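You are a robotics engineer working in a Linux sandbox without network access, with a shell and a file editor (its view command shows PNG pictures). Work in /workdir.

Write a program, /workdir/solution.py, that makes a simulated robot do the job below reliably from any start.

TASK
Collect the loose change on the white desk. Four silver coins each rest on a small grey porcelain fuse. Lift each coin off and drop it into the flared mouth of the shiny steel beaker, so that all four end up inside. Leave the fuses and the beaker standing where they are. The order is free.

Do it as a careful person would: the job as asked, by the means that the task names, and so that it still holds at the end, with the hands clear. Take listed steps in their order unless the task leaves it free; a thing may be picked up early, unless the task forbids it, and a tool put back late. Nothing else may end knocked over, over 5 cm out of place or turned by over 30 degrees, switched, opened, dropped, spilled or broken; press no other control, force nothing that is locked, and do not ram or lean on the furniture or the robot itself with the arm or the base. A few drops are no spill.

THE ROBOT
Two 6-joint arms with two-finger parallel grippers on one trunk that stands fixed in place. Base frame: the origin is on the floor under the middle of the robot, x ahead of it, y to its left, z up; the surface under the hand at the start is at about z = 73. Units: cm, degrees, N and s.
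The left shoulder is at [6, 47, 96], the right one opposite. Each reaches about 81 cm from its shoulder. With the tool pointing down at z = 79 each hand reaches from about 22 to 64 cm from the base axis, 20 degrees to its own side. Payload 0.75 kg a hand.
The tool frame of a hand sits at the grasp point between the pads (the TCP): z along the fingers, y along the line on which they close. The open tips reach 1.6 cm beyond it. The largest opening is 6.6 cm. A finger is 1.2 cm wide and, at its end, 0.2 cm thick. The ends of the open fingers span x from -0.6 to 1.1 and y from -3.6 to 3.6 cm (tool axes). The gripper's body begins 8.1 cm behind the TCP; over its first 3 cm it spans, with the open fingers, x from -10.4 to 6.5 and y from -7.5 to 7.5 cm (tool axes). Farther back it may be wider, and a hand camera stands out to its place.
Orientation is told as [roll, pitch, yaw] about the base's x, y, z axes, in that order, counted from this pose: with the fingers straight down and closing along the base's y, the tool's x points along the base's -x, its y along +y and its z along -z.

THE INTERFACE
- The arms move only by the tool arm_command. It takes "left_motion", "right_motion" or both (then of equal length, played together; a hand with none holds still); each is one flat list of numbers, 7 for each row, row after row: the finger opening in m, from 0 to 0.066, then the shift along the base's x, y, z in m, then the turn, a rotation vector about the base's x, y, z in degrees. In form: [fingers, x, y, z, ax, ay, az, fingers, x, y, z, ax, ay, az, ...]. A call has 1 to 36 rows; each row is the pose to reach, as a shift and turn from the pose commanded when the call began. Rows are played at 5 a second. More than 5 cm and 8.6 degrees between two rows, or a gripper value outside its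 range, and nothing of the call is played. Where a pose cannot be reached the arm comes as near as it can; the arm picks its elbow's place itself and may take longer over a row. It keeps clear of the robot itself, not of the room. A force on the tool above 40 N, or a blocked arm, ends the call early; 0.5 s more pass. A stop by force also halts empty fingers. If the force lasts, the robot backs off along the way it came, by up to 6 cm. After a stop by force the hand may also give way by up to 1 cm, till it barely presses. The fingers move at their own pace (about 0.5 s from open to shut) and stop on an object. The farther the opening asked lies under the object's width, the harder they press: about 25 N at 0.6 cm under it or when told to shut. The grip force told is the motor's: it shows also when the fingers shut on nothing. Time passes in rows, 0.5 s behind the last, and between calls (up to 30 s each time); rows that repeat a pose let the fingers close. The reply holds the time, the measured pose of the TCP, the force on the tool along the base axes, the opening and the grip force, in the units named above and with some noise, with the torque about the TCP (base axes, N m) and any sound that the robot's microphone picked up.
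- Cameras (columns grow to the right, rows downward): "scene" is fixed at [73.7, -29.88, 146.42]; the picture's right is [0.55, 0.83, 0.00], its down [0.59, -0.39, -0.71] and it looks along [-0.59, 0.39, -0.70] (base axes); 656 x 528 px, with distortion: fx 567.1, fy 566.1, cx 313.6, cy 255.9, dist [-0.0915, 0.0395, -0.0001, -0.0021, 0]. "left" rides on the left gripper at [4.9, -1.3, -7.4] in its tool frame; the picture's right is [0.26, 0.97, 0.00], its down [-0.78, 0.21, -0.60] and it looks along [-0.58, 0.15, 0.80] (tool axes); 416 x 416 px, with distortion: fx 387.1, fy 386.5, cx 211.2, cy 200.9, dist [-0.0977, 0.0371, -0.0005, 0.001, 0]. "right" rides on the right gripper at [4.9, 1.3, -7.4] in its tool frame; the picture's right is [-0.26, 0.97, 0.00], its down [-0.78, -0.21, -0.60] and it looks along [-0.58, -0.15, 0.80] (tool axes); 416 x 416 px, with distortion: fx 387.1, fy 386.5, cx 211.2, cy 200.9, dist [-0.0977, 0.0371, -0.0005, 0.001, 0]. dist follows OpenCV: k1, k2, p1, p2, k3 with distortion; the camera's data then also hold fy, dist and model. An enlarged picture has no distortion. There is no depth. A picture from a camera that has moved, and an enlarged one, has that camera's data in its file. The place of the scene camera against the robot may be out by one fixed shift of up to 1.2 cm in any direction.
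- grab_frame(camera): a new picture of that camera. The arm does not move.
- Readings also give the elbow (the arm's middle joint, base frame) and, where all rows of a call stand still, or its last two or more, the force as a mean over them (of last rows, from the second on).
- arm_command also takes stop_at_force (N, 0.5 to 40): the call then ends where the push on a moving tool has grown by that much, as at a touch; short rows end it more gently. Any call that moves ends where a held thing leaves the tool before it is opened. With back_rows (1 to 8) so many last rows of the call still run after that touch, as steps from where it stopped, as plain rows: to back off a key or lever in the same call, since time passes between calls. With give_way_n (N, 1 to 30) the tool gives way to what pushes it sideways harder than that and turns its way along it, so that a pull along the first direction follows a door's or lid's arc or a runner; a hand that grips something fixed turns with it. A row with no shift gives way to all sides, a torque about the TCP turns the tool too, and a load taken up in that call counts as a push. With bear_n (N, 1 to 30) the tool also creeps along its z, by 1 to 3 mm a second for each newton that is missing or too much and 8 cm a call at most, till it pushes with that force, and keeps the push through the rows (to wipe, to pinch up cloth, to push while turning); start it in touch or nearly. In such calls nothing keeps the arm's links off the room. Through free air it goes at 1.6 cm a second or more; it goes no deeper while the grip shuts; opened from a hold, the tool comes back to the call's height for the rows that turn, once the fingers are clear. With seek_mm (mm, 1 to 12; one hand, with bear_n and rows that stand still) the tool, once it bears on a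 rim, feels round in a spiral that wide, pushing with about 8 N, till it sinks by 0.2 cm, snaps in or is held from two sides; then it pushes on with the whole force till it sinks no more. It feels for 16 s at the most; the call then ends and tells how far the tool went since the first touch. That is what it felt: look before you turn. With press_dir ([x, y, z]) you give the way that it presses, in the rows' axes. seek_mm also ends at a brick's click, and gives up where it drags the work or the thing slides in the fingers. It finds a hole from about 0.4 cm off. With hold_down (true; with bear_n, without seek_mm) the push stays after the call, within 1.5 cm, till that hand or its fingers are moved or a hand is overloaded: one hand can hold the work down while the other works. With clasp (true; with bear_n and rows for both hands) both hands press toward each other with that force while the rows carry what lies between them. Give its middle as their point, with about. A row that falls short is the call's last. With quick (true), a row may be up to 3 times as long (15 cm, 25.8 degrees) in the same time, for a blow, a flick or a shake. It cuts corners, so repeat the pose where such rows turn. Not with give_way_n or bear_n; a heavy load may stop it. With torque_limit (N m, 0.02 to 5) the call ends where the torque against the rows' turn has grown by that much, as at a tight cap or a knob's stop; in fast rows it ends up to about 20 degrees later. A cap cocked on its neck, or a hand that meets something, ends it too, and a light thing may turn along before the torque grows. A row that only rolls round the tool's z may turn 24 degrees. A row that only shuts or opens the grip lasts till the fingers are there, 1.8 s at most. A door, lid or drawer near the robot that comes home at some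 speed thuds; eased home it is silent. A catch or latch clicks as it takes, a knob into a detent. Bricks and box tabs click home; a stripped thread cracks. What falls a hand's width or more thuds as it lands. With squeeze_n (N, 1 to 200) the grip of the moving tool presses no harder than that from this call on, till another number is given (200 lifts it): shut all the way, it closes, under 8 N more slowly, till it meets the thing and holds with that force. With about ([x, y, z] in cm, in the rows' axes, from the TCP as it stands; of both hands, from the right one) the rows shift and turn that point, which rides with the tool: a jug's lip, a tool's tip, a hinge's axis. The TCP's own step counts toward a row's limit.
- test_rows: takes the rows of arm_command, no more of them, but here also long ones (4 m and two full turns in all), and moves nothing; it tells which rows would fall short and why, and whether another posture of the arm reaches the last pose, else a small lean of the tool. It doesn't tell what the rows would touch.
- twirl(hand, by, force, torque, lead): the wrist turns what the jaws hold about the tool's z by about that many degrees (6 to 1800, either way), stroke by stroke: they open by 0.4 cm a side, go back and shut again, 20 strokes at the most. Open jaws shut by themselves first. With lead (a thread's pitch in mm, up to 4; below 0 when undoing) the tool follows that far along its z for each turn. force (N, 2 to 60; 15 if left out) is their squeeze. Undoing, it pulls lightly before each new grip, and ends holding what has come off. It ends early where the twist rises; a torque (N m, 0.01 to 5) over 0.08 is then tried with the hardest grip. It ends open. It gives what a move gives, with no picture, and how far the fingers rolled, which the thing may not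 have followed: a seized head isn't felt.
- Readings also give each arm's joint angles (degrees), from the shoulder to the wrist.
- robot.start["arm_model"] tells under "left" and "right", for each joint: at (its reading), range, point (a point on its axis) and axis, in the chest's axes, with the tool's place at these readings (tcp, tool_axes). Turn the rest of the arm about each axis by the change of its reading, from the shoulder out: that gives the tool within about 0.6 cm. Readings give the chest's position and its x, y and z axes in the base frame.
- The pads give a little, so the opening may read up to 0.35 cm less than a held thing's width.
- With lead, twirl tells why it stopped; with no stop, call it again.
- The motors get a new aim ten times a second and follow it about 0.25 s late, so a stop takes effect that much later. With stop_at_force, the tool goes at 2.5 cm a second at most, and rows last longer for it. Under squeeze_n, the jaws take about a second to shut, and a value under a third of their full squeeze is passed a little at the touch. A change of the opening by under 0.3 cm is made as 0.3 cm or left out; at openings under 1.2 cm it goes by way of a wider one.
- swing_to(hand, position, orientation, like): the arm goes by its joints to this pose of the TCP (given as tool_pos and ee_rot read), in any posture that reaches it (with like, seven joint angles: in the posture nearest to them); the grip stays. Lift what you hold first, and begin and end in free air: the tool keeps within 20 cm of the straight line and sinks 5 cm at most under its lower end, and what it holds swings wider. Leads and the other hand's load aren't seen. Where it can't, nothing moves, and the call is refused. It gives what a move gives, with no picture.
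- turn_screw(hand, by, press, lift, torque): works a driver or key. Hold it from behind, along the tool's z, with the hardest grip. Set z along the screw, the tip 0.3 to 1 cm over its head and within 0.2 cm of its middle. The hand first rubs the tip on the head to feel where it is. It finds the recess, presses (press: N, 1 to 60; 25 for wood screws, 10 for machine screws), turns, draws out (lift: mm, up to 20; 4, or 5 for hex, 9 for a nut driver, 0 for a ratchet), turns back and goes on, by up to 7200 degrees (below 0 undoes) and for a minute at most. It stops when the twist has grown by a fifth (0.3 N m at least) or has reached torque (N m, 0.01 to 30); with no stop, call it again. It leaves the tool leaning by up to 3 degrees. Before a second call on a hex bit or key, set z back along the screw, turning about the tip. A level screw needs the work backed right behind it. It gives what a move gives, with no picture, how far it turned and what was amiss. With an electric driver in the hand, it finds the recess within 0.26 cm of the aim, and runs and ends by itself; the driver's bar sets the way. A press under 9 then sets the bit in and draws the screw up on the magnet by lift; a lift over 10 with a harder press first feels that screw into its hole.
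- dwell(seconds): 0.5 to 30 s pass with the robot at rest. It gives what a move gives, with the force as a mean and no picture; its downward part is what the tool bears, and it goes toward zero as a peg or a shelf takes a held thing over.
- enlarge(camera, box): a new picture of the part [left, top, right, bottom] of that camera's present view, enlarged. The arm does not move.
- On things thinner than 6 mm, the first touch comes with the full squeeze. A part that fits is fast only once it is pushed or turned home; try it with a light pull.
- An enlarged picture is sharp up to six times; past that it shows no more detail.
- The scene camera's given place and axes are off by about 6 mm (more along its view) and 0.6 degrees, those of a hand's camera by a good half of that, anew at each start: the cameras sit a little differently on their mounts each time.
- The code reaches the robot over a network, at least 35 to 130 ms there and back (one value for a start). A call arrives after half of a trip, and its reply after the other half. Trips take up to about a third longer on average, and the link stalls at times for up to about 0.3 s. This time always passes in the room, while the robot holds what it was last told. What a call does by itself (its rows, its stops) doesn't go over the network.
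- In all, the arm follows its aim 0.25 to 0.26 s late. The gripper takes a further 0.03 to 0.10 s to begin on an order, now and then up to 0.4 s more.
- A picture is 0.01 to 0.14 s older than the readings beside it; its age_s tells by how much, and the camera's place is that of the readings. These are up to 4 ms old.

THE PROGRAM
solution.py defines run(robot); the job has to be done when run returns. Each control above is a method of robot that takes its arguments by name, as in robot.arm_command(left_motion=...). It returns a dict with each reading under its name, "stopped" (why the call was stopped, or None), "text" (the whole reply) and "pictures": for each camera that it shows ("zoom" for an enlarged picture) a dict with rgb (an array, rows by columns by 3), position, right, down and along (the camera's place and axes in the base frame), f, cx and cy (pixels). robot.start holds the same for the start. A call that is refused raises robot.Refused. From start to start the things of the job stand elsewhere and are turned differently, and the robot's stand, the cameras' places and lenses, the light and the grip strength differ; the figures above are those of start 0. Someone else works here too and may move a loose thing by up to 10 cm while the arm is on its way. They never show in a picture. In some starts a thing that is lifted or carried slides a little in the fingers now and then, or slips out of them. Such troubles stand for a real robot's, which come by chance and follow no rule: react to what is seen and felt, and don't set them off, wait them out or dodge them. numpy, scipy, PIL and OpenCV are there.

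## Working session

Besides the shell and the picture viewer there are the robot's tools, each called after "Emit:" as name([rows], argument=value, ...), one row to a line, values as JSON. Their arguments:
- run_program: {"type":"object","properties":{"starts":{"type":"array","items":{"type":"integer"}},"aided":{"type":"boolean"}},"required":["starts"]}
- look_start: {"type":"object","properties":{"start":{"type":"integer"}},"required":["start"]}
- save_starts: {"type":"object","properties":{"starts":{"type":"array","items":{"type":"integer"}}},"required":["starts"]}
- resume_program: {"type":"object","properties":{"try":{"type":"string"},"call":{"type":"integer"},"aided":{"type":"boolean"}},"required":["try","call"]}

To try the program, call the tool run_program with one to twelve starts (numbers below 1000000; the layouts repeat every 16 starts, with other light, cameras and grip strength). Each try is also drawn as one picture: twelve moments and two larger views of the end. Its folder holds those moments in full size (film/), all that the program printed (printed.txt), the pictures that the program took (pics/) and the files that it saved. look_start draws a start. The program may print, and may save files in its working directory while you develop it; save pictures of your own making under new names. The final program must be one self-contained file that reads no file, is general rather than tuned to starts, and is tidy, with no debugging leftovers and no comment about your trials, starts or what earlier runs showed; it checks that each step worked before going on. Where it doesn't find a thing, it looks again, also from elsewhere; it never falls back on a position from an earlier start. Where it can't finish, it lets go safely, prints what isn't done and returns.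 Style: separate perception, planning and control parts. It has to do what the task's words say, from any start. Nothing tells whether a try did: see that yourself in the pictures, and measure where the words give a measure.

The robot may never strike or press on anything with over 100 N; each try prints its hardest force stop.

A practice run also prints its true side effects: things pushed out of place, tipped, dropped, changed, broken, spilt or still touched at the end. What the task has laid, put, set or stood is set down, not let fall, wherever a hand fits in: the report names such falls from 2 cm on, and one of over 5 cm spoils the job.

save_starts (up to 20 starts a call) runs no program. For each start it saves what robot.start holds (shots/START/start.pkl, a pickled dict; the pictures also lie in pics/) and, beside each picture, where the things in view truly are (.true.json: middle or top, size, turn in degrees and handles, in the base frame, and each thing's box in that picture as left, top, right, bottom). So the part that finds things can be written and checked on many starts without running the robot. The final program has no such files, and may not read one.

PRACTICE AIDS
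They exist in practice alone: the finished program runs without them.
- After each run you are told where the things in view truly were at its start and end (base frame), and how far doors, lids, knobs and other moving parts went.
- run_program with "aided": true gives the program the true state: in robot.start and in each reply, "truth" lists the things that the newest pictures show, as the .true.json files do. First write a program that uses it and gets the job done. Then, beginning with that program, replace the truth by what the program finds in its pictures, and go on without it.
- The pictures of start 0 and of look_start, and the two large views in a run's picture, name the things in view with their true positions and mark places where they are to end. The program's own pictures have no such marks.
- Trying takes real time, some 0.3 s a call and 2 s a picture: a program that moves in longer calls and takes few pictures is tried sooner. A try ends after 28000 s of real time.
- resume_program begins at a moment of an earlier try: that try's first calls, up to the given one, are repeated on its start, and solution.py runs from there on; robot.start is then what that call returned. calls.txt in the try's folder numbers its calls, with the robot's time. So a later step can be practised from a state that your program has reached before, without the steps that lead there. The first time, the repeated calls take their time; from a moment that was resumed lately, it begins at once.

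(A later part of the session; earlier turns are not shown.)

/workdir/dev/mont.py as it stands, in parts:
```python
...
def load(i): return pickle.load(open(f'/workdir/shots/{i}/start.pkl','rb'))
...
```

View /workdir/dev/a.png

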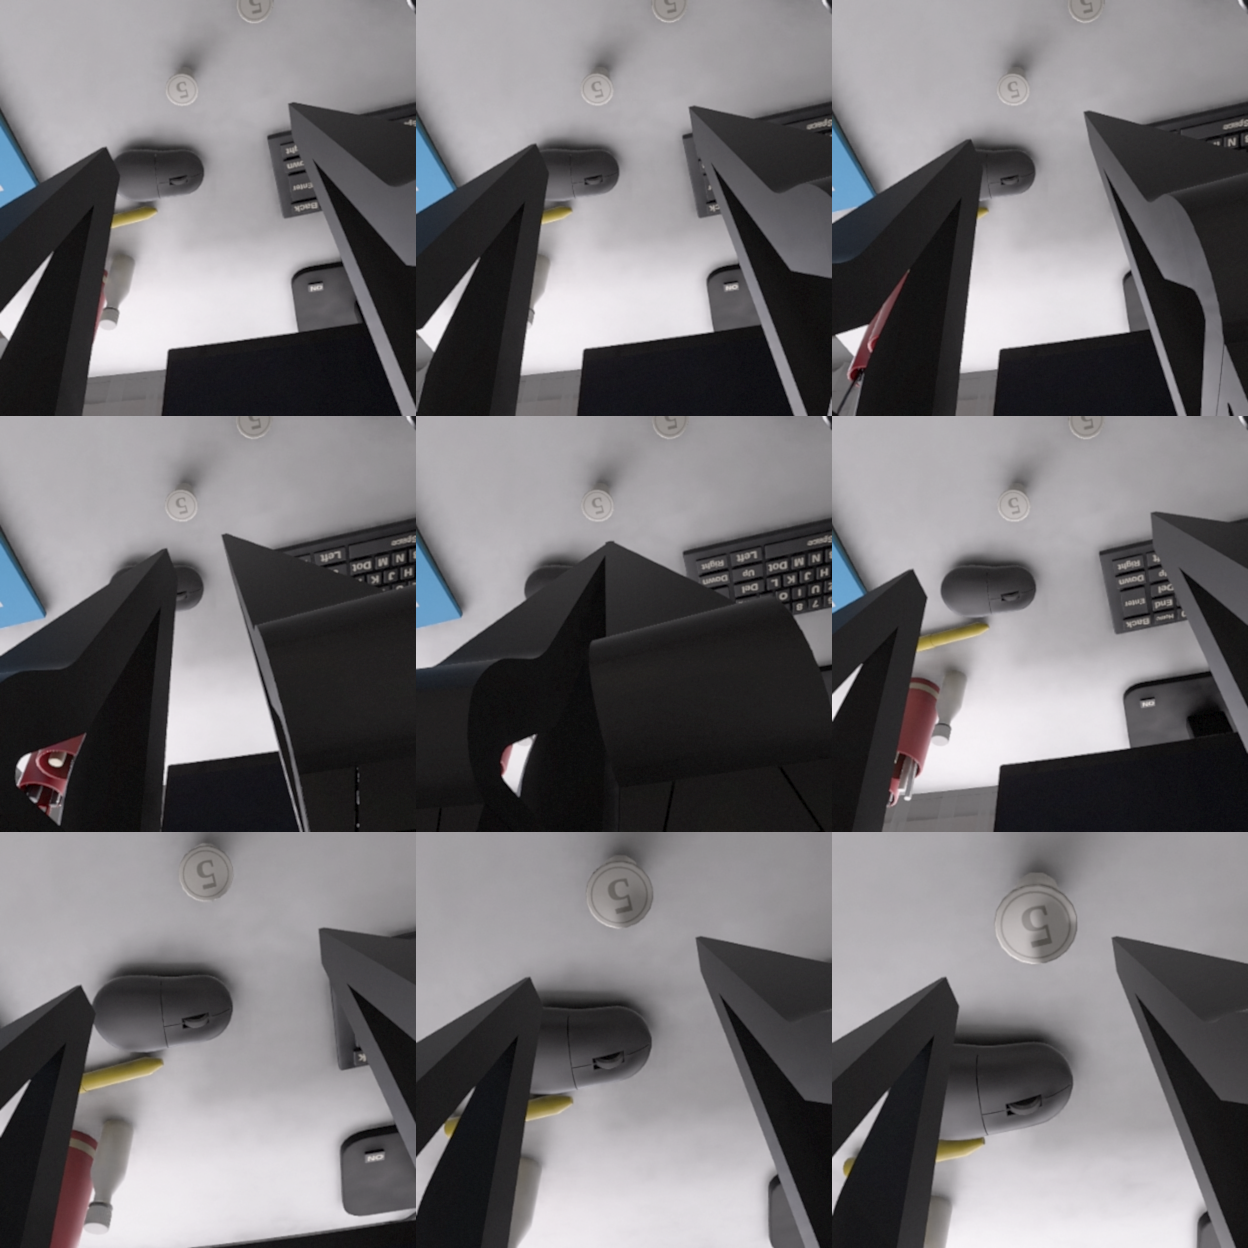

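View /workdir/dev/b.png

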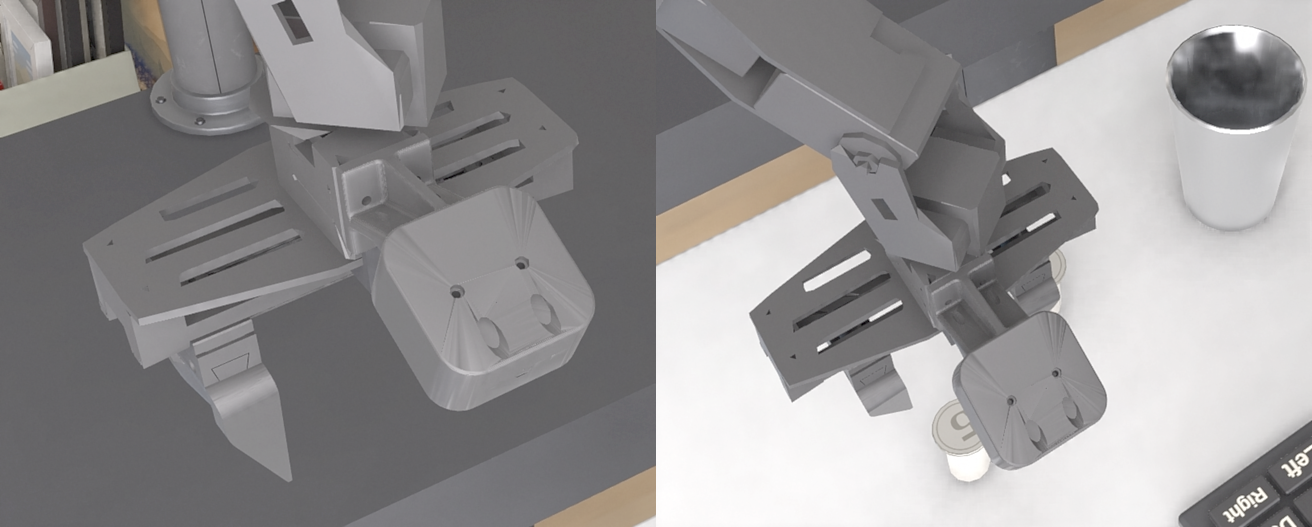

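```bash
cd /workdir; cat > dev/geo.py <<'E'
import numpy as np,cv2,pickle,json
from scipy.spatial.transform import Rotation as Rot
def camR(p):
    R=np.array([p['right'],p['down'],p['along']],float).T
    u,_,v=np.linalg.svd(R); return u@v
def K(p): return np.array([[p['f'],0,p['cx']],[0,p.get('fy',p['f']),p['cy']],[0,0,1.]])
def D(p): return np.array(p.get('dist',np.zeros(5)),float)
def proj(p,X):
    Xc=(np.atleast_2d(X)-p['position'])@camR(p)
    return cv2.projectPoints(Xc.reshape(-1,1,3),np.zeros(3),np.zeros(3),K(p),D(p))[0].reshape(-1,2)
def toolR(rot): return Rot.from_euler('xyz',rot,degrees=True).as_matrix()@np.diag([-1.,1,-1])
E
python3 - <<'E'
import sys; sys.path.insert(0,'dev')
from geo import *
np.set_printoptions(precision=2,suppress=True,linewidth=200)
for i in range(16):
    s=pickle.load(open(f'shots/{i}/start.pkl','rb'))
    for c in ('scene','right','left'):
        p=s['pictures'][c]
        t=json.load(open(f'shots/{i}/pics/000_{c}.true.json'))['things']
        e=[]
        for o in t:
            if o['name']=='coin' or 'key' in o['name']:
                b=o['box']; e.append(np.array([(b[0]+b[2])/2,(b[1]+b[3])/2])-proj(p,o['centre'])[0])
        e=np.array(e)
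        extra=''
        if c!='scene':
            R=toolR(s[c+'_ee_rot']); extra=f"{R.T@(p['position']-s[c+'_tool_pos'])} {R.T@p['along']}"
        print(i,c,len(e),e.mean(0) if len(e) else None,e.std(0) if len(e) else None,p['f'],p['cx'],p['cy'],p['dist'][0],p['rgb'].shape[:2],extra)
E
```

```text
0 scene 10 [-1.85  4.54] [0.48 0.48] 567.1 313.6 255.9 -0.0915 (528, 656) Traceback (most recent call last):
  File "<stdin>", line 12, in <module>
KeyError: 'box'
```

```bash
cd /workdir; cat shots/0/pics/000_right.true.json | head -c 1500; echo; python3 - <<'E'
import sys; sys.path.insert(0,'dev')
from geo import *
np.set_printoptions(precision=2,suppress=True,linewidth=200)
for i in range(16):
    s=pickle.load(open(f'shots/{i}/start.pkl','rb'))
    for c in ('scene','right','left'):
        p=s['pictures'][c]
        t=json.load(open(f'shots/{i}/pics/000_{c}.true.json'))['things']
        e=[]
        for o in t:
            if (o['name']=='coin' or 'key' in o['name']) and 'box' in o:
                b=o['box']; e.append(np.array([(b[0]+b[2])/2,(b[1]+b[3])/2])-proj(p,o['centre'])[0])
        e=np.array(e)
        extra=''
        if c!='scene':
            R=toolR(s[c+'_ee_rot']); extra=f"{R.T@(p['position']-s[c+'_tool_pos'])} {R.T@p['along']}"
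        print(i,c,len(e),e.mean(0) if len(e) else None,e.std(0) if len(e) else None,p['f'],p['cx'],p['cy'],p['dist'][0],p['rgb'].shape[:2],extra)
E
```

```text
{"time_s": 0.0, "things": [{"name": "coin", "centre": [39.0, -18.0, 77.4], "size": [3.1, 3.1, 0.2], "yaw": -90.0, "tilt": 0, "foot_top_z": [77.3, 77.5], "box": [165, 73, 198, 105]}, {"name": "steel beaker", "centre": [32.4, 3.7, 78.5], "size": [8.0, 7.6, 11.0], "yaw": -88.0, "tilt": 0, "foot_top_z": [73.0, 84.0], "box": [374, -18, 430, 23]}, {"name": "coin", "centre": [33.0, -10.0, 77.4], "size": [3.1, 3.1, 0.2], "yaw": -90.0, "tilt": 0, "foot_top_z": [77.3, 77.5], "box": [236, -18, 273, 23]}, {"name": "coin", "centre": [33.0, 14.0, 77.4], "size": [3.1, 3.1, 0.2], "yaw": -90.0, "tilt": 0, "foot_top_z": [77.3, 77.5]}, {"name": "coin", "centre": [39.0, 22.0, 77.4], "size": [3.1, 3.1, 0.2], "yaw": -90.0, "tilt": 0, "foot_top_z": [77.3, 77.5]}, {"name": "porcelain fuse", "centre": [33.0, -10.0, 75.1], "size": [2.2, 2.2, 4.3], "yaw": -90.0, "tilt": 0, "foot_top_z": [73.0, 77.3]}, {"name": "porcelain fuse", "centre": [39.0, -18.0, 75.1], "size": [2.2, 2.2, 4.3], "yaw": -90.0, "tilt": 0, "foot_top_z": [73.0, 77.3], "box": [174, 67, 195, 80]}, {"name": "porcelain fuse", "centre": [33.0, 14.0, 75.1], "size": [2.2, 2.2, 4.3], "yaw": -90.0, "tilt": 0, "foot_top_z": [73.0, 77.3]}, {"name": "porcelain fuse", "centre": [39.0, 22.0, 75.1], "size": [2.2, 2.2, 4.3], "yaw": -90.0, "tilt": 0, "foot_top_z": [73.0, 77.3]}, {"name": "keyboard right key", "centre": [49.2, -7.6, 74.3], "handles": [[49.2, -7.6, 74.5]], "moves": "slides", "axis": [0.0, 0.0, -1.0], "now": -0.0, "shut_open": [0.0, 0.3],
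0 scene 10 [-1.85  4.54] [0.48 0.48] 567.1 313.6 255.9 -0.0915 (528, 656) 
0 right 6 [-12.04  11.3 ] [5.17 2.12] 387.1 211.2 200.9 -0.0977 (416, 416) [ 4.81  1.14 -7.29] [-0.58 -0.15  0.8 ]
0 left 4 [-15.11  16.29] [1.18 1.3 ] 387.1 211.2 200.9 -0.0977 (416, 416) [ 4.98 -1.18 -7.37] [-0.58  0.15  0.8 ]
1 scene 12 [3.39 7.04] [0.78 1.41] 570.9 313.6 255.9 -0.0915 (528, 656) 
1 right 2 [  2.98 -27.71] [1.71 1.53] 387.1 211.2 200.9 -0.0977 (416, 416) [ 4.77  1.29 -7.34] [-0.58 -0.15  0.8 ]
1 left 10 [14.89 -6.87] [6.09 1.69] 387.1 211.2 200.9 -0.0977 (416, 416) [ 4.94 -1.38 -7.36] [-0.58  0.15  0.8 ]
2 scene 10 [-4.37 -7.43] [0.77 0.32] 666.9 313.6 255.9 -0.0915 (528, 656) 
2 right 5 [-8.69 -6.57] [0.36 0.5 ] 387.1 211.2 200.9 -0.0977 (416, 416) [ 4.8   1.17 -7.35] [-0.58 -0.15  0.8 ]
2 left 5 [  7.1  -10.52] [2.03 1.91] 387.1 211.2 200.9 -0.0977 (416, 416) [ 4.95 -1.23 -7.38] [-0.58  0.15  0.8 ]
3 scene 11 [3.11 1.7 ] [1.2  0.96] 580.6 313.6 255.9 -0.0915 (528, 656) 
3 right 2 [-18.12 -13.66] [0.59 1.33] 387.1 211.2 200.9 -0.0977 (416, 416) [ 4.95  1.38 -7.32] [-0.58 -0.15  0.8 ]
3 left 9 [13.86 -5.57] [5.26 3.72] 387.1 211.2 200.9 -0.0977 (416, 416) [ 4.72 -1.3  -7.36] [-0.57  0.15  0.8 ]
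4 scene 11 [-4.08  0.73] [0.76 0.81] 563.5 313.6 255.9 -0.0915 (528, 656) 
4 right 9 [-16.39 -14.72] [7.82 6.75] 387.1 211.2 200.9 -0.0977 (416, 416) [ 4.73  1.23 -7.32] [-0.58 -0.15  0.8 ]
4 left 3 [ 2.87 -7.68] [12.08  5.06] 387.1 211.2 200.9 -0.0977 (416, 416) [ 4.96 -1.33 -7.38] [-0.58  0.15  0.8 ]
5 scene 10 [ 8.87 -0.33] [1.46 0.78] 564.0 313.6 255.9 -0.0915 (528, 656) 
5 right 5 [-6.11  5.42] [4.52 3.81] 387.1 211.2 200.9 -0.0977 (416, 416) [ 4.96  1.24 -7.29] [-0.58 -0.15  0.8 ]
5 left 5 [ -0.19 -11.07] [2.71 2.99] 387.1 211.2 200.9 -0.0977 (416, 416) [ 4.78 -1.18 -7.37] [-0.58  0.15  0.8 ]
6 scene 11 [ 2.55 -3.49] [0.67 1.27] 610.3 313.6 255.9 -0.0915 (528, 656) 
6 right 4 [-2.02  1.54] [0.52 0.25] 387.1 211.2 200.9 -0.0977 (416, 416) [ 4.74  1.29 -7.33] [-0.58 -0.15  0.8 ]
6 left 7 [-1.23  9.61] [1.46 0.77] 387.1 211.2 200.9 -0.0977 (416, 416) [ 4.94 -1.37 -7.36] [-0.58  0.15  0.8 ]
7 scene 11 [-2.14  6.42] [0.81 0.7 ] 666.9 313.6 255.9 -0.0915 (528, 656) 
7 right 2 [11.6   5.63] [ 2.87 11.52] 387.1 211.2 200.9 -0.0977 (416, 416) [ 4.76  1.28 -7.32] [-0.58 -0.15  0.8 ]
7 left 8 [18.   16.27] [1.35 1.76] 387.1 211.2 200.9 -0.0977 (416, 416) [ 4.95 -1.38 -7.37] [-0.58  0.15  0.8 ]
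8 scene 11 [-5.78  2.81] [0.57 0.3 ] 597.1 313.6 255.9 -0.0915 (528, 656) 
8 right 4 [-17.99  10.28] [4.09 3.33] 387.1 211.2 200.9 -0.0977 (416, 416) [ 4.8   1.2  -7.33] [-0.58 -0.15  0.8 ]
8 left 7 [ 1.   11.42] [0.59 0.66] 387.1 211.2 200.9 -0.0977 (416, 416) [ 4.96 -1.25 -7.39] [-0.58  0.15  0.8 ]
9 scene 11 [-4.48  0.7 ] [1.03 0.8 ] 590.2 313.6 255.9 -0.0915 (528, 656) 
9 right 2 [ 10.57 -22.09] [1.14 1.04] 387.1 211.2 200.9 -0.0977 (416, 416) [ 4.79  1.36 -7.33] [-0.58 -0.16  0.8 ]
9 left 9 [ 6.77 -8.2 ] [0.74 1.13] 387.1 211.2 200.9 -0.0977 (416, 416) [ 4.87 -1.39 -7.38] [-0.58  0.15  0.8 ]
10 scene 11 [4.28 0.76] [0.89 0.65] 590.3 313.6 255.9 -0.0915 (528, 656) 
10 right 4 [ 3.27 -2.09] [2.  1.1] 387.1 211.2 200.9 -0.0977 (416, 416) [ 4.91  1.38 -7.33] [-0.58 -0.15  0.8 ]
10 left 7 [-8.99 18.88] [2.94 2.99] 387.1 211.2 200.9 -0.0977 (416, 416) [ 4.76 -1.35 -7.37] [-0.58  0.15  0.8 ]
11 scene 9 [4.77 8.26] [1.84 1.3 ] 666.9 313.6 255.9 -0.0915 (528, 656) 
11 right 8 [ 1.65 -0.89] [5.88 7.07] 387.1 211.2 200.9 -0.0977 (416, 416) [ 4.74  1.26 -7.31] [-0.58 -0.15  0.8 ]
11 left 2 [-9.59  9.5 ] [0.92 5.88] 387.1 211.2 200.9 -0.0977 (416, 416) [ 4.98 -1.36 -7.4 ] [-0.58  0.15  0.8 ]
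12 scene 10 [ 5.68 -3.48] [0.97 1.31] 615.0 313.6 255.9 -0.0915 (528, 656) 
12 right 8 [ 2.37 12.28] [2.5  1.75] 387.1 211.2 200.9 -0.0977 (416, 416) [ 4.75  1.44 -7.29] [-0.58 -0.15  0.8 ]
12 left 3 [ 8.28 -1.66] [2.19 2.05] 387.1 211.2 200.9 -0.0977 (416, 416) [ 4.84 -1.44 -7.39] [-0.58  0.15  0.8 ]
13 scene 12 [3.24 1.52] [1.36 0.58] 583.6 313.6 255.9 -0.0915 (528, 656) 
13 right 3 [-2.36  4.49] [7.51 1.18] 387.1 211.2 200.9 -0.0977 (416, 416) [ 4.95  1.22 -7.34] [-0.58 -0.15  0.8 ]
13 left 10 [  5.45 -16.61] [5.29 2.4 ] 387.1 211.2 200.9 -0.0977 (416, 416) [ 4.88 -1.12 -7.37] [-0.58  0.15  0.8 ]
14 scene 10 [-1.67  3.84] [0.39 0.42] 666.9 313.6 255.9 -0.0915 (528, 656) 
14 right 7 [2.34 0.74] [5.31 2.47] 387.1 211.2 200.9 -0.0977 (416, 416) [ 4.99  1.28 -7.34] [-0.58 -0.15  0.8 ]
14 left 2 [-6.39 -9.86] [0.84 1.08] 387.1 211.2 200.9 -0.0977 (416, 416) [ 4.77 -1.17 -7.37] [-0.58  0.15  0.8 ]
15 scene 10 [-1.82  1.79] [0.85 0.87] 666.9 313.6 255.9 -0.0915 (528, 656) 
15 right 1 [ 0.64 -8.68] [0. 0.] 387.1 211.2 200.9 -0.0977 (416, 416) [ 4.99  1.24 -7.18] [-0.58 -0.15  0.8 ]
15 left 6 [-6.29 -7.13] [0.52 0.58] 387.1 211.2 200.9 -0.0977 (416, 416) [ 4.96 -1.23 -7.39] [-0.58  0.15  0.8 ]
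```

```bash
cd /workdir; cat >> dev/geo.py <<'E'
class Kin:
    def __init__(s,start,hand):
        m=start['arm_model'][hand]; idx=[i for i in range(7) if np.linalg.norm(m['axis'][i])>0.5]; s.idx=idx
        C=np.array(start['chest axes']).T; o=np.array(start['chest position'])
        s.at=np.radians(np.array(m['at'])[idx]); s.pt=np.array(m['point'])[idx]@C.T+o; ax=np.array(m['axis'])[idx]@C.T; s.ax=ax/np.linalg.norm(ax,axis=1)[:,None]
        s.tcp=C@m['tcp']+o; u,_,v=np.linalg.svd(C@np.array(m['tool_axes']).T); s.R=u@v
    def fk(s,q):
        R=np.eye(3);t=np.zeros(3);A=[];P=[]
        for a,p,d in zip(s.ax,s.pt,q-s.at):
            A.append(R@a);P.append(R@p+t)
            r=Rot.from_rotvec(a*d).as_matrix(); t=t+R@(p-r@p); R=R@r
        x=R@s.tcp+t;A=np.array(A);P=np.array(P)
        return x,R@s.R,np.vstack([np.cross(A,x-P).T,A.T])
    def ik(s,x,R,q):
        q=q.copy()
        for _ in range(50):
            x0,R0,J=s.fk(q); e=np.r_[x-x0,Rot.from_matrix(R@R0.T).as_rotvec()]
            if np.abs(e).max()<1e-6:break
            d=np.linalg.solve(J,e); q+=d/max(1,np.abs(d).max()/0.3)
        return q
E
python3 - <<'E'
import sys; sys.path.insert(0,'dev')
from geo import *
np.set_printoptions(precision=2,suppress=True,linewidth=200)
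log=pickle.load(open('runs/003_start0/log.pkl','rb'))
s=log[0][1]; k=Kin(s,'right')
cmd=np.array(s['right_tool_pos']); Rc=toolR(s['right_ee_rot'])
ds=[np.array([39,-18,92])-cmd,(0,0,-5),(0,0,-4)]+[(0,0,0),(.2,0,0),(.2,0,0),(.2,0,0),(.2,0,0),(-.2,0,0),(-.2,0,0),(-.2,0,0),(-.2,0,0),(-.2,0,0),(-.2,0,0),(0,.2,0),(0,.2,0),(0,.2,0),(0,.2,0),(0,-.2,0),(0,-.2,0),(0,-.2,0),(0,-.2,0),(0,-.2,0),(0,0,.2),(0,0,.2),(0,0,.2),(0,0,.2),(0,0,.2),(0,0,.2)]
it=iter(ds); last=s
for t,r in log:
    if t in('over','down','small'):
        cmd=cmd+next(it); qc=k.ik(cmd,Rc,k.at); q=k.ik(np.array(r['right_tool_pos']),toolR(r['right_ee_rot']),k.at); qr=np.array(r['right_joint angles'])[k.idx]
        print(np.degrees(qc),np.degrees(q),np.degrees(qc-q),np.degrees(q)-qr)
    if 'right_tool_pos' in r: last=r
    if t.startswith('pic'):
        p=r['pictures']['right'];R=toolR(last['right_ee_rot']);print('   cam',R.T@(p['position']-last['right_tool_pos']),np.round(R.T@p['along'],4).tolist(), [ (o['name'],o.get('box')) for o in r['truth'] if o['name']=='coin'] if isinstance(r['truth'],list) else type(r['truth']))
E
```

```text
   cam [ 4.81  1.15 -7.3 ] [-0.5757, -0.1523, 0.8033] [('coin', None), ('coin', None), ('coin', None), ('coin', None)]
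   cam [ 4.82  1.16 -7.29] [-0.5768, -0.1523, 0.8026] [('coin', None), ('coin', None), ('coin', None), ('coin', None)]
   cam [ 4.81  1.13 -7.3 ] [-0.5765, -0.1512, 0.803] [('coin', None), ('coin', None), ('coin', None), ('coin', None)]
   cam [ 4.81  1.14 -7.3 ] [-0.5762, -0.1515, 0.8031] [('coin', None), ('coin', None), ('coin', None), ('coin', None)]
   cam [ 4.81  1.15 -7.29] [-0.576, -0.1517, 0.8032] [('coin', None), ('coin', None), ('coin', None), ('coin', None)]
   cam [ 4.82  1.14 -7.29] [-0.577, -0.1522, 0.8024] [('coin', None), ('coin', None), ('coin', None), ('coin', None)]
[41.41 20.21 89.5  -0.16 71.02 41.4 ] [41.41 19.35 89.62 -0.04 71.13 41.26] [-0.    0.86 -0.12 -0.12 -0.11  0.14] [ 0.01 -0.05 -0.08 -0.04  0.03  0.06]
   cam [ 4.83  1.15 -7.27] [-0.5753, -0.1519, 0.8037] [('coin', None), ('coin', None), ('coin', None), ('coin', None)]
[41.41 24.04 93.77 -0.17 62.92 41.42] [41.38 23.22 93.68  0.04 63.13 41.1 ] [ 0.03  0.82  0.09 -0.21 -0.21  0.32] [-0.02  0.02 -0.12  0.04  0.03  0.  ]
   cam [ 4.83  1.14 -7.28] [-0.5766, -0.1524, 0.8027] [('coin', None), ('coin', None), ('coin', None), ('coin', None)]
[41.41 27.91 96.02 -0.18 56.8  41.45] [41.39 26.96 96.19  0.04 56.89 41.11] [ 0.01  0.95 -0.16 -0.22 -0.09  0.33] [-0.01  0.06 -0.11  0.04  0.09 -0.09]
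   cam [ 4.85  1.1  -7.3 ] [-0.5769, -0.1527, 0.8024] [('coin', None), ('coin', None), ('coin', None), ('coin', None)]
[41.41 27.91 96.02 -0.18 56.8  41.45] [41.39 26.96 96.28  0.04 56.79 41.11] [ 0.02  0.95 -0.26 -0.22  0.    0.34] [-0.01  0.06 -0.12  0.04 -0.01 -0.09]
[41.24 28.14 95.61 -0.18 56.98 41.28] [41.38 27.16 96.35  0.02 56.8  41.11] [-0.15  0.98 -0.75 -0.2   0.18  0.16] [-0.02 -0.04 -0.05  0.02 -0.    0.01]
[41.07 28.38 95.19 -0.18 57.16 41.11] [41.17 27.35 96.28  0.01 56.83 40.9 ] [-0.1   1.03 -1.09 -0.19  0.33  0.2 ] [ 0.07  0.05 -0.12  0.01  0.03  0.  ]
[40.9  28.62 94.76 -0.19 57.35 40.94] [40.94 27.4  96.35  0.   56.71 40.68] [-0.05  1.22 -1.59 -0.19  0.64  0.26] [ 0.04 -0.    0.05  0.   -0.09 -0.02]
[40.73 28.86 94.34 -0.19 57.53 40.77] [40.78 27.62 95.76  0.01 56.94 40.51] [-0.05  1.24 -1.42 -0.2   0.59  0.26] [-0.02  0.02 -0.04  0.01 -0.06  0.01]
[40.9  28.62 94.76 -0.19 57.35 40.94] [40.79 27.64 95.74  0.01 56.93 40.52] [ 0.11  0.98 -0.98 -0.2   0.41  0.42] [-0.01  0.04 -0.06  0.01 -0.07  0.02]
[41.07 28.38 95.19 -0.18 57.16 41.11] [40.77 27.66 95.74  0.09 57.   40.46] [ 0.3   0.72 -0.55 -0.28  0.16  0.65] [-0.03  0.06 -0.06  0.09  0.   -0.04]
[41.24 28.14 95.61 -0.18 56.98 41.28] [40.84 27.6  96.09  0.07 56.98 40.54] [ 0.4   0.55 -0.49 -0.25 -0.    0.74] [ 0.04 -0.   -0.01  0.07  0.08 -0.06]
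[41.41 27.91 96.02 -0.18 56.8  41.45] [41.11 27.64 96.46 -0.03 56.78 40.87] [ 0.3   0.27 -0.44 -0.15  0.02  0.58] [ 0.01  0.04 -0.04 -0.03  0.08  0.07]
[41.58 27.68 96.44 -0.18 56.62 41.62] [41.25 27.58 96.89  0.04 56.63 40.97] [ 0.33  0.09 -0.45 -0.22 -0.01  0.65] [-0.05 -0.02 -0.01  0.04 -0.07 -0.03]
[41.75 27.44 96.85 -0.18 56.44 41.79] [41.55 27.63 97.39  0.01 56.5  41.27] [ 0.21 -0.19 -0.54 -0.19 -0.06  0.52] [ 0.05  0.03 -0.11  0.01  0.1   0.07]
[41.95 27.65 96.48 -0.17 56.6  41.98] [41.77 27.64 97.37  0.02 56.51 41.49] [ 0.18  0.01 -0.89 -0.19  0.09  0.49] [ 0.07  0.04 -0.13  0.02  0.11 -0.01]
[42.14 27.86 96.11 -0.17 56.76 42.17] [41.91 27.58 97.43  0.11 56.44 41.58] [ 0.23  0.28 -1.32 -0.28  0.32  0.59] [ 0.01 -0.02 -0.07  0.11  0.04 -0.12]
[42.33 28.07 95.74 -0.17 56.92 42.36] [42.19 27.58 97.11 -0.03 56.48 41.95] [ 0.14  0.49 -1.37 -0.14  0.44  0.42] [ 0.09 -0.02  0.01 -0.03  0.08  0.05]
[42.52 28.28 95.37 -0.16 57.09 42.55] [42.32 27.64 96.78  0.06 56.67 42.13] [ 0.2   0.64 -1.42 -0.23  0.42  0.43] [ 0.02  0.04 -0.12  0.06  0.07  0.03]
[42.33 28.07 95.74 -0.17 56.92 42.36] [42.36 27.6  96.81 -0.02 56.61 42.2 ] [-0.02  0.47 -1.07 -0.15  0.31  0.16] [ 0.06  0.    0.01 -0.02  0.01  0.1 ]
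[42.14 27.86 96.11 -0.17 56.76 42.17] [42.35 27.6  96.83 -0.02 56.59 42.09] [-0.21  0.26 -0.72 -0.15  0.17  0.08] [ 0.05  0.   -0.07 -0.02 -0.01 -0.01]
[41.95 27.65 96.48 -0.17 56.6  41.98] [42.05 27.55 97.09  0.05 56.6  41.76] [-0.1   0.1  -0.61 -0.22 -0.    0.22] [ 0.05 -0.05 -0.01  0.05 -0.   -0.04]
[41.75 27.44 96.85 -0.18 56.44 41.79] [41.77 27.56 97.43  0.11 56.47 41.44] [-0.02 -0.11 -0.57 -0.28 -0.03  0.35] [-0.03  0.06 -0.07  0.11  0.07 -0.06]
[41.56 27.24 97.22 -0.18 56.28 41.6 ] [41.63 27.55 97.81  0.   56.3  41.36] [-0.07 -0.31 -0.6  -0.18 -0.02  0.24] [ 0.03  0.05 -0.09  0.    0.1   0.06]
[41.56 27.03 97.13 -0.18 56.58 41.6 ] [41.61 27.53 97.85  0.   56.28 41.34] [-0.05 -0.51 -0.72 -0.18  0.3   0.26] [ 0.01  0.03 -0.05 -0.1   0.08  0.04]
[41.56 26.82 97.04 -0.18 56.88 41.59] [41.51 27.52 97.87  0.08 56.35 41.19] [ 0.05 -0.71 -0.83 -0.26  0.53  0.4 ] [ 0.01  0.02 -0.03 -0.02  0.05 -0.01]
[41.56 26.61 96.94 -0.18 57.18 41.59] [41.52 27.47 97.87  0.06 56.67 41.21] [ 0.04 -0.86 -0.93 -0.23  0.51  0.38] [ 0.02 -0.03 -0.03 -0.04  0.07  0.01]
[41.56 26.4  96.85 -0.18 57.48 41.59] [41.52 27.28 97.87  0.05 57.01 41.21] [ 0.04 -0.88 -1.03 -0.22  0.47  0.38] [ 0.02  0.08 -0.03 -0.05  0.11  0.01]
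[41.56 26.2  96.75 -0.18 57.79 41.59] [41.49 26.95 97.93  0.06 57.14 41.18] [ 0.07 -0.76 -1.18 -0.23  0.65  0.41] [-0.01 -0.05  0.03 -0.04  0.04 -0.02]
[41.56 25.99 96.65 -0.18 58.09 41.59] [41.48 26.91 97.9   0.12 57.57 41.23] [ 0.08 -0.92 -1.25 -0.29  0.53  0.36] [-0.02  0.01 -0.    0.02 -0.03  0.03]
```

```bash
cd /workdir; cat > dev/ctl.py <<'E'
import numpy as np, pickle
from scipy.spatial.transform import Rotation
DOWN=np.diag([-1.,1,-1])
def turn(v): return Rotation.from_rotvec(v).as_matrix()
def rotvec(R): return Rotation.from_matrix(R).as_rotvec()
def orth(M):
    u,_,v=np.linalg.svd(np.asarray(M,float)); return u@v
def attitude(yaw,lean=0.):
    return turn([0,0,np.radians(yaw)])@turn([0,-np.radians(lean),0])@DOWN
class Chain:
    def __init__(s,start,hand):
        m=start['arm_model'][hand]; s.idx=idx=[i for i in range(7) if np.linalg.norm(m['axis'][i])>0.5]
        C=np.array(start['chest axes']).T; o=np.array(start['chest position'])
        s.at=np.radians(np.array(m['at'])[idx]); s.pt=np.array(m['point'])[idx]@C.T+o; ax=np.array(m['axis'])[idx]@C.T; s.ax=ax/np.linalg.norm(ax,axis=1)[:,None]
        s.tcp=C@m['tcp']+o; s.R=orth(C@np.array(m['tool_axes']).T)
    def fk(s,q):
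        R=np.eye(3);t=np.zeros(3);A=[];P=[]
        for a,p,d in zip(s.ax,s.pt,q-s.at):
            A.append(R@a);P.append(R@p+t)
            r=turn(a*d); t=t+R@(p-r@p); R=R@r
        x=R@s.tcp+t;A=np.array(A);P=np.array(P)
        return x,R@s.R,np.vstack([np.cross(A,x-P).T,A.T])
    def ik(s,x,R,q):
        q=q.copy()
        for _ in range(50):
            x0,R0,J=s.fk(q); e=np.r_[x-x0,rotvec(R@R0.T)]
            if np.abs(e).max()<1e-5:break
            d=np.linalg.solve(J,e); q+=d/max(1,np.abs(d).max()/0.3)
        return q
class Arm:
    def __init__(s,robot,hand):
        s.robot=robot;s.hand=hand;s.chain=Chain(robot.start,hand);s.q=s.chain.at.copy();s.read(robot.start)
        s.cp,s.cR=s.pos.copy(),s.R.copy();s.qc=s.q.copy();s.open=s.gap
        half=np.radians([.2,1.0,.5,.15,.3,.2]); s.hi=half.copy(); s.lo=-half
    def read(s,r):
        h=s.hand;s.last=r
        s.pos=np.array(r[h+'_tool_pos']);s.R=Rotation.from_euler('xyz',r[h+'_ee_rot'],degrees=True).as_matrix()@DOWN
        s.gap=r[h+'_finger_gap'];s.q=s.chain.ik(s.pos,s.R,np.radians(r[h+'_joint angles'])[s.chain.idx])
    def move(s,p,R,gap=None,step=3.,hold=1,**kw):
        if gap is not None:s.open=gap
        q=s.chain.ik(np.array(p,float),R,s.q); e=q-s.q; thr=np.radians(.06)
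        qc=q+np.where(e>thr,s.hi,np.where(e<-thr,s.lo,s.qc-s.q))
        cp,cR,_=s.chain.fk(qc)
        d=cp-s.cp; rv=np.degrees(rotvec(cR@s.cR.T))
        n=int(max(1,np.ceil(np.linalg.norm(d)/step*1.5),np.ceil(np.linalg.norm(rv)/8*1.5)))
        rows=[]
        for k in list(range(1,n+1))+[n]*hold:
            u=k/n;u=u*u*(3-2*u)
            rows+=[s.open/100,*(d*u/100),*(rv*u)]
        q0=s.q
        r=s.robot.arm_command(**{s.hand+'_motion':[float(v) for v in rows]},**kw)
        s.cp,s.cR,s.qc=cp,cR,qc; s.read(r)
        lag=qc-s.q; dq=s.q-q0; t=np.radians(.15)
        s.hi=np.where(dq>t,lag,np.maximum(s.hi,lag)); s.lo=np.where(dq<-t,lag,np.minimum(s.lo,lag))
        s.info=(np.degrees(dq),np.degrees(lag))
        return r
E
cat > dev/collect.py <<'E'
def run(robot):
    np.set_printoptions(precision=2,suppress=True,linewidth=200)
    log=[dict(tag='start',reply=robot.start)]
    T=robot.start['truth']; T=T['things'] if isinstance(T,dict) else T
    coins=sorted([np.array(o['centre']) for o in T if o['name']=='coin'],key=lambda c:c[1])
    beaker=[np.array(o['centre']) for o in T if o['name']=='steel beaker'][0]
    def snap(a,tag,**k):
        r=robot.grab_frame(camera=a.hand); log.append(dict(tag=tag,hand=a.hand,pic=r['pictures'][a.hand],pos=a.pos,R=a.R,gap=a.gap,q=a.q,truth=r['truth'],**k))
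    def go(a,p,R,gap=None,n=1):
        for i in range(n):
            r=a.move(p,R,gap)
            log.append(dict(tag='move',hand=a.hand,dq=a.info[0],lag=a.info[1],err=a.pos-p,q=a.q))
            if n>1: print(a.hand[0],i,a.pos-p,np.degrees(rotvec(a.R@R.T)),a.info[1],r['stopped'] or '')
    for hand,cs,sg in (('right',coins[:2],-1),('left',coins[:1:-1],1)):
        a=Arm(robot,hand); home=(a.pos.copy(),a.R.copy())
        snap(a,'home')
        for c in cs:
            yaw=np.degrees(np.arctan2(c[1]-47*sg,c[0]-6)); R=attitude(yaw)
            for h,g in ((22,6.6),(12,6.6),(7,5.0)):
                go(a,c+[0,0,h],R,g); snap(a,'coin',target=c,h=h)
            go(a,c+[0,0,3.5],R,5.0,n=3); snap(a,'coin',target=c,h=3.5)
            if c is cs[0]:
                for g in (3.1,1.5):
                    a.move(c+[0,0,3.5],R,g,hold=3); snap(a,'gap',target=c,h=3.5)
            go(a,c+[0,0,16],R,6.6)
        d=beaker[:2]-[6,47*sg]; yaw=np.degrees(np.arctan2(d[1],d[0])); D=np.linalg.norm(d)
        for back,z,g in ((8,98,6.6),(0,94,3.1),(0,88,3.1)):
            lean=np.degrees(np.arcsin(np.clip((D-back-54)/20,0,.8)))
            go(a,np.r_[beaker[:2]-d/D*back,z],attitude(yaw,lean),g); snap(a,'beaker',target=beaker,h=z)
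        go(a,home[0]+[0,sg*10,0],home[1],6.6)
    pickle.dump(log,open('log.pkl','wb'))
E
cat dev/ctl.py dev/collect.py > solution.py
```

```text
(no output)
```

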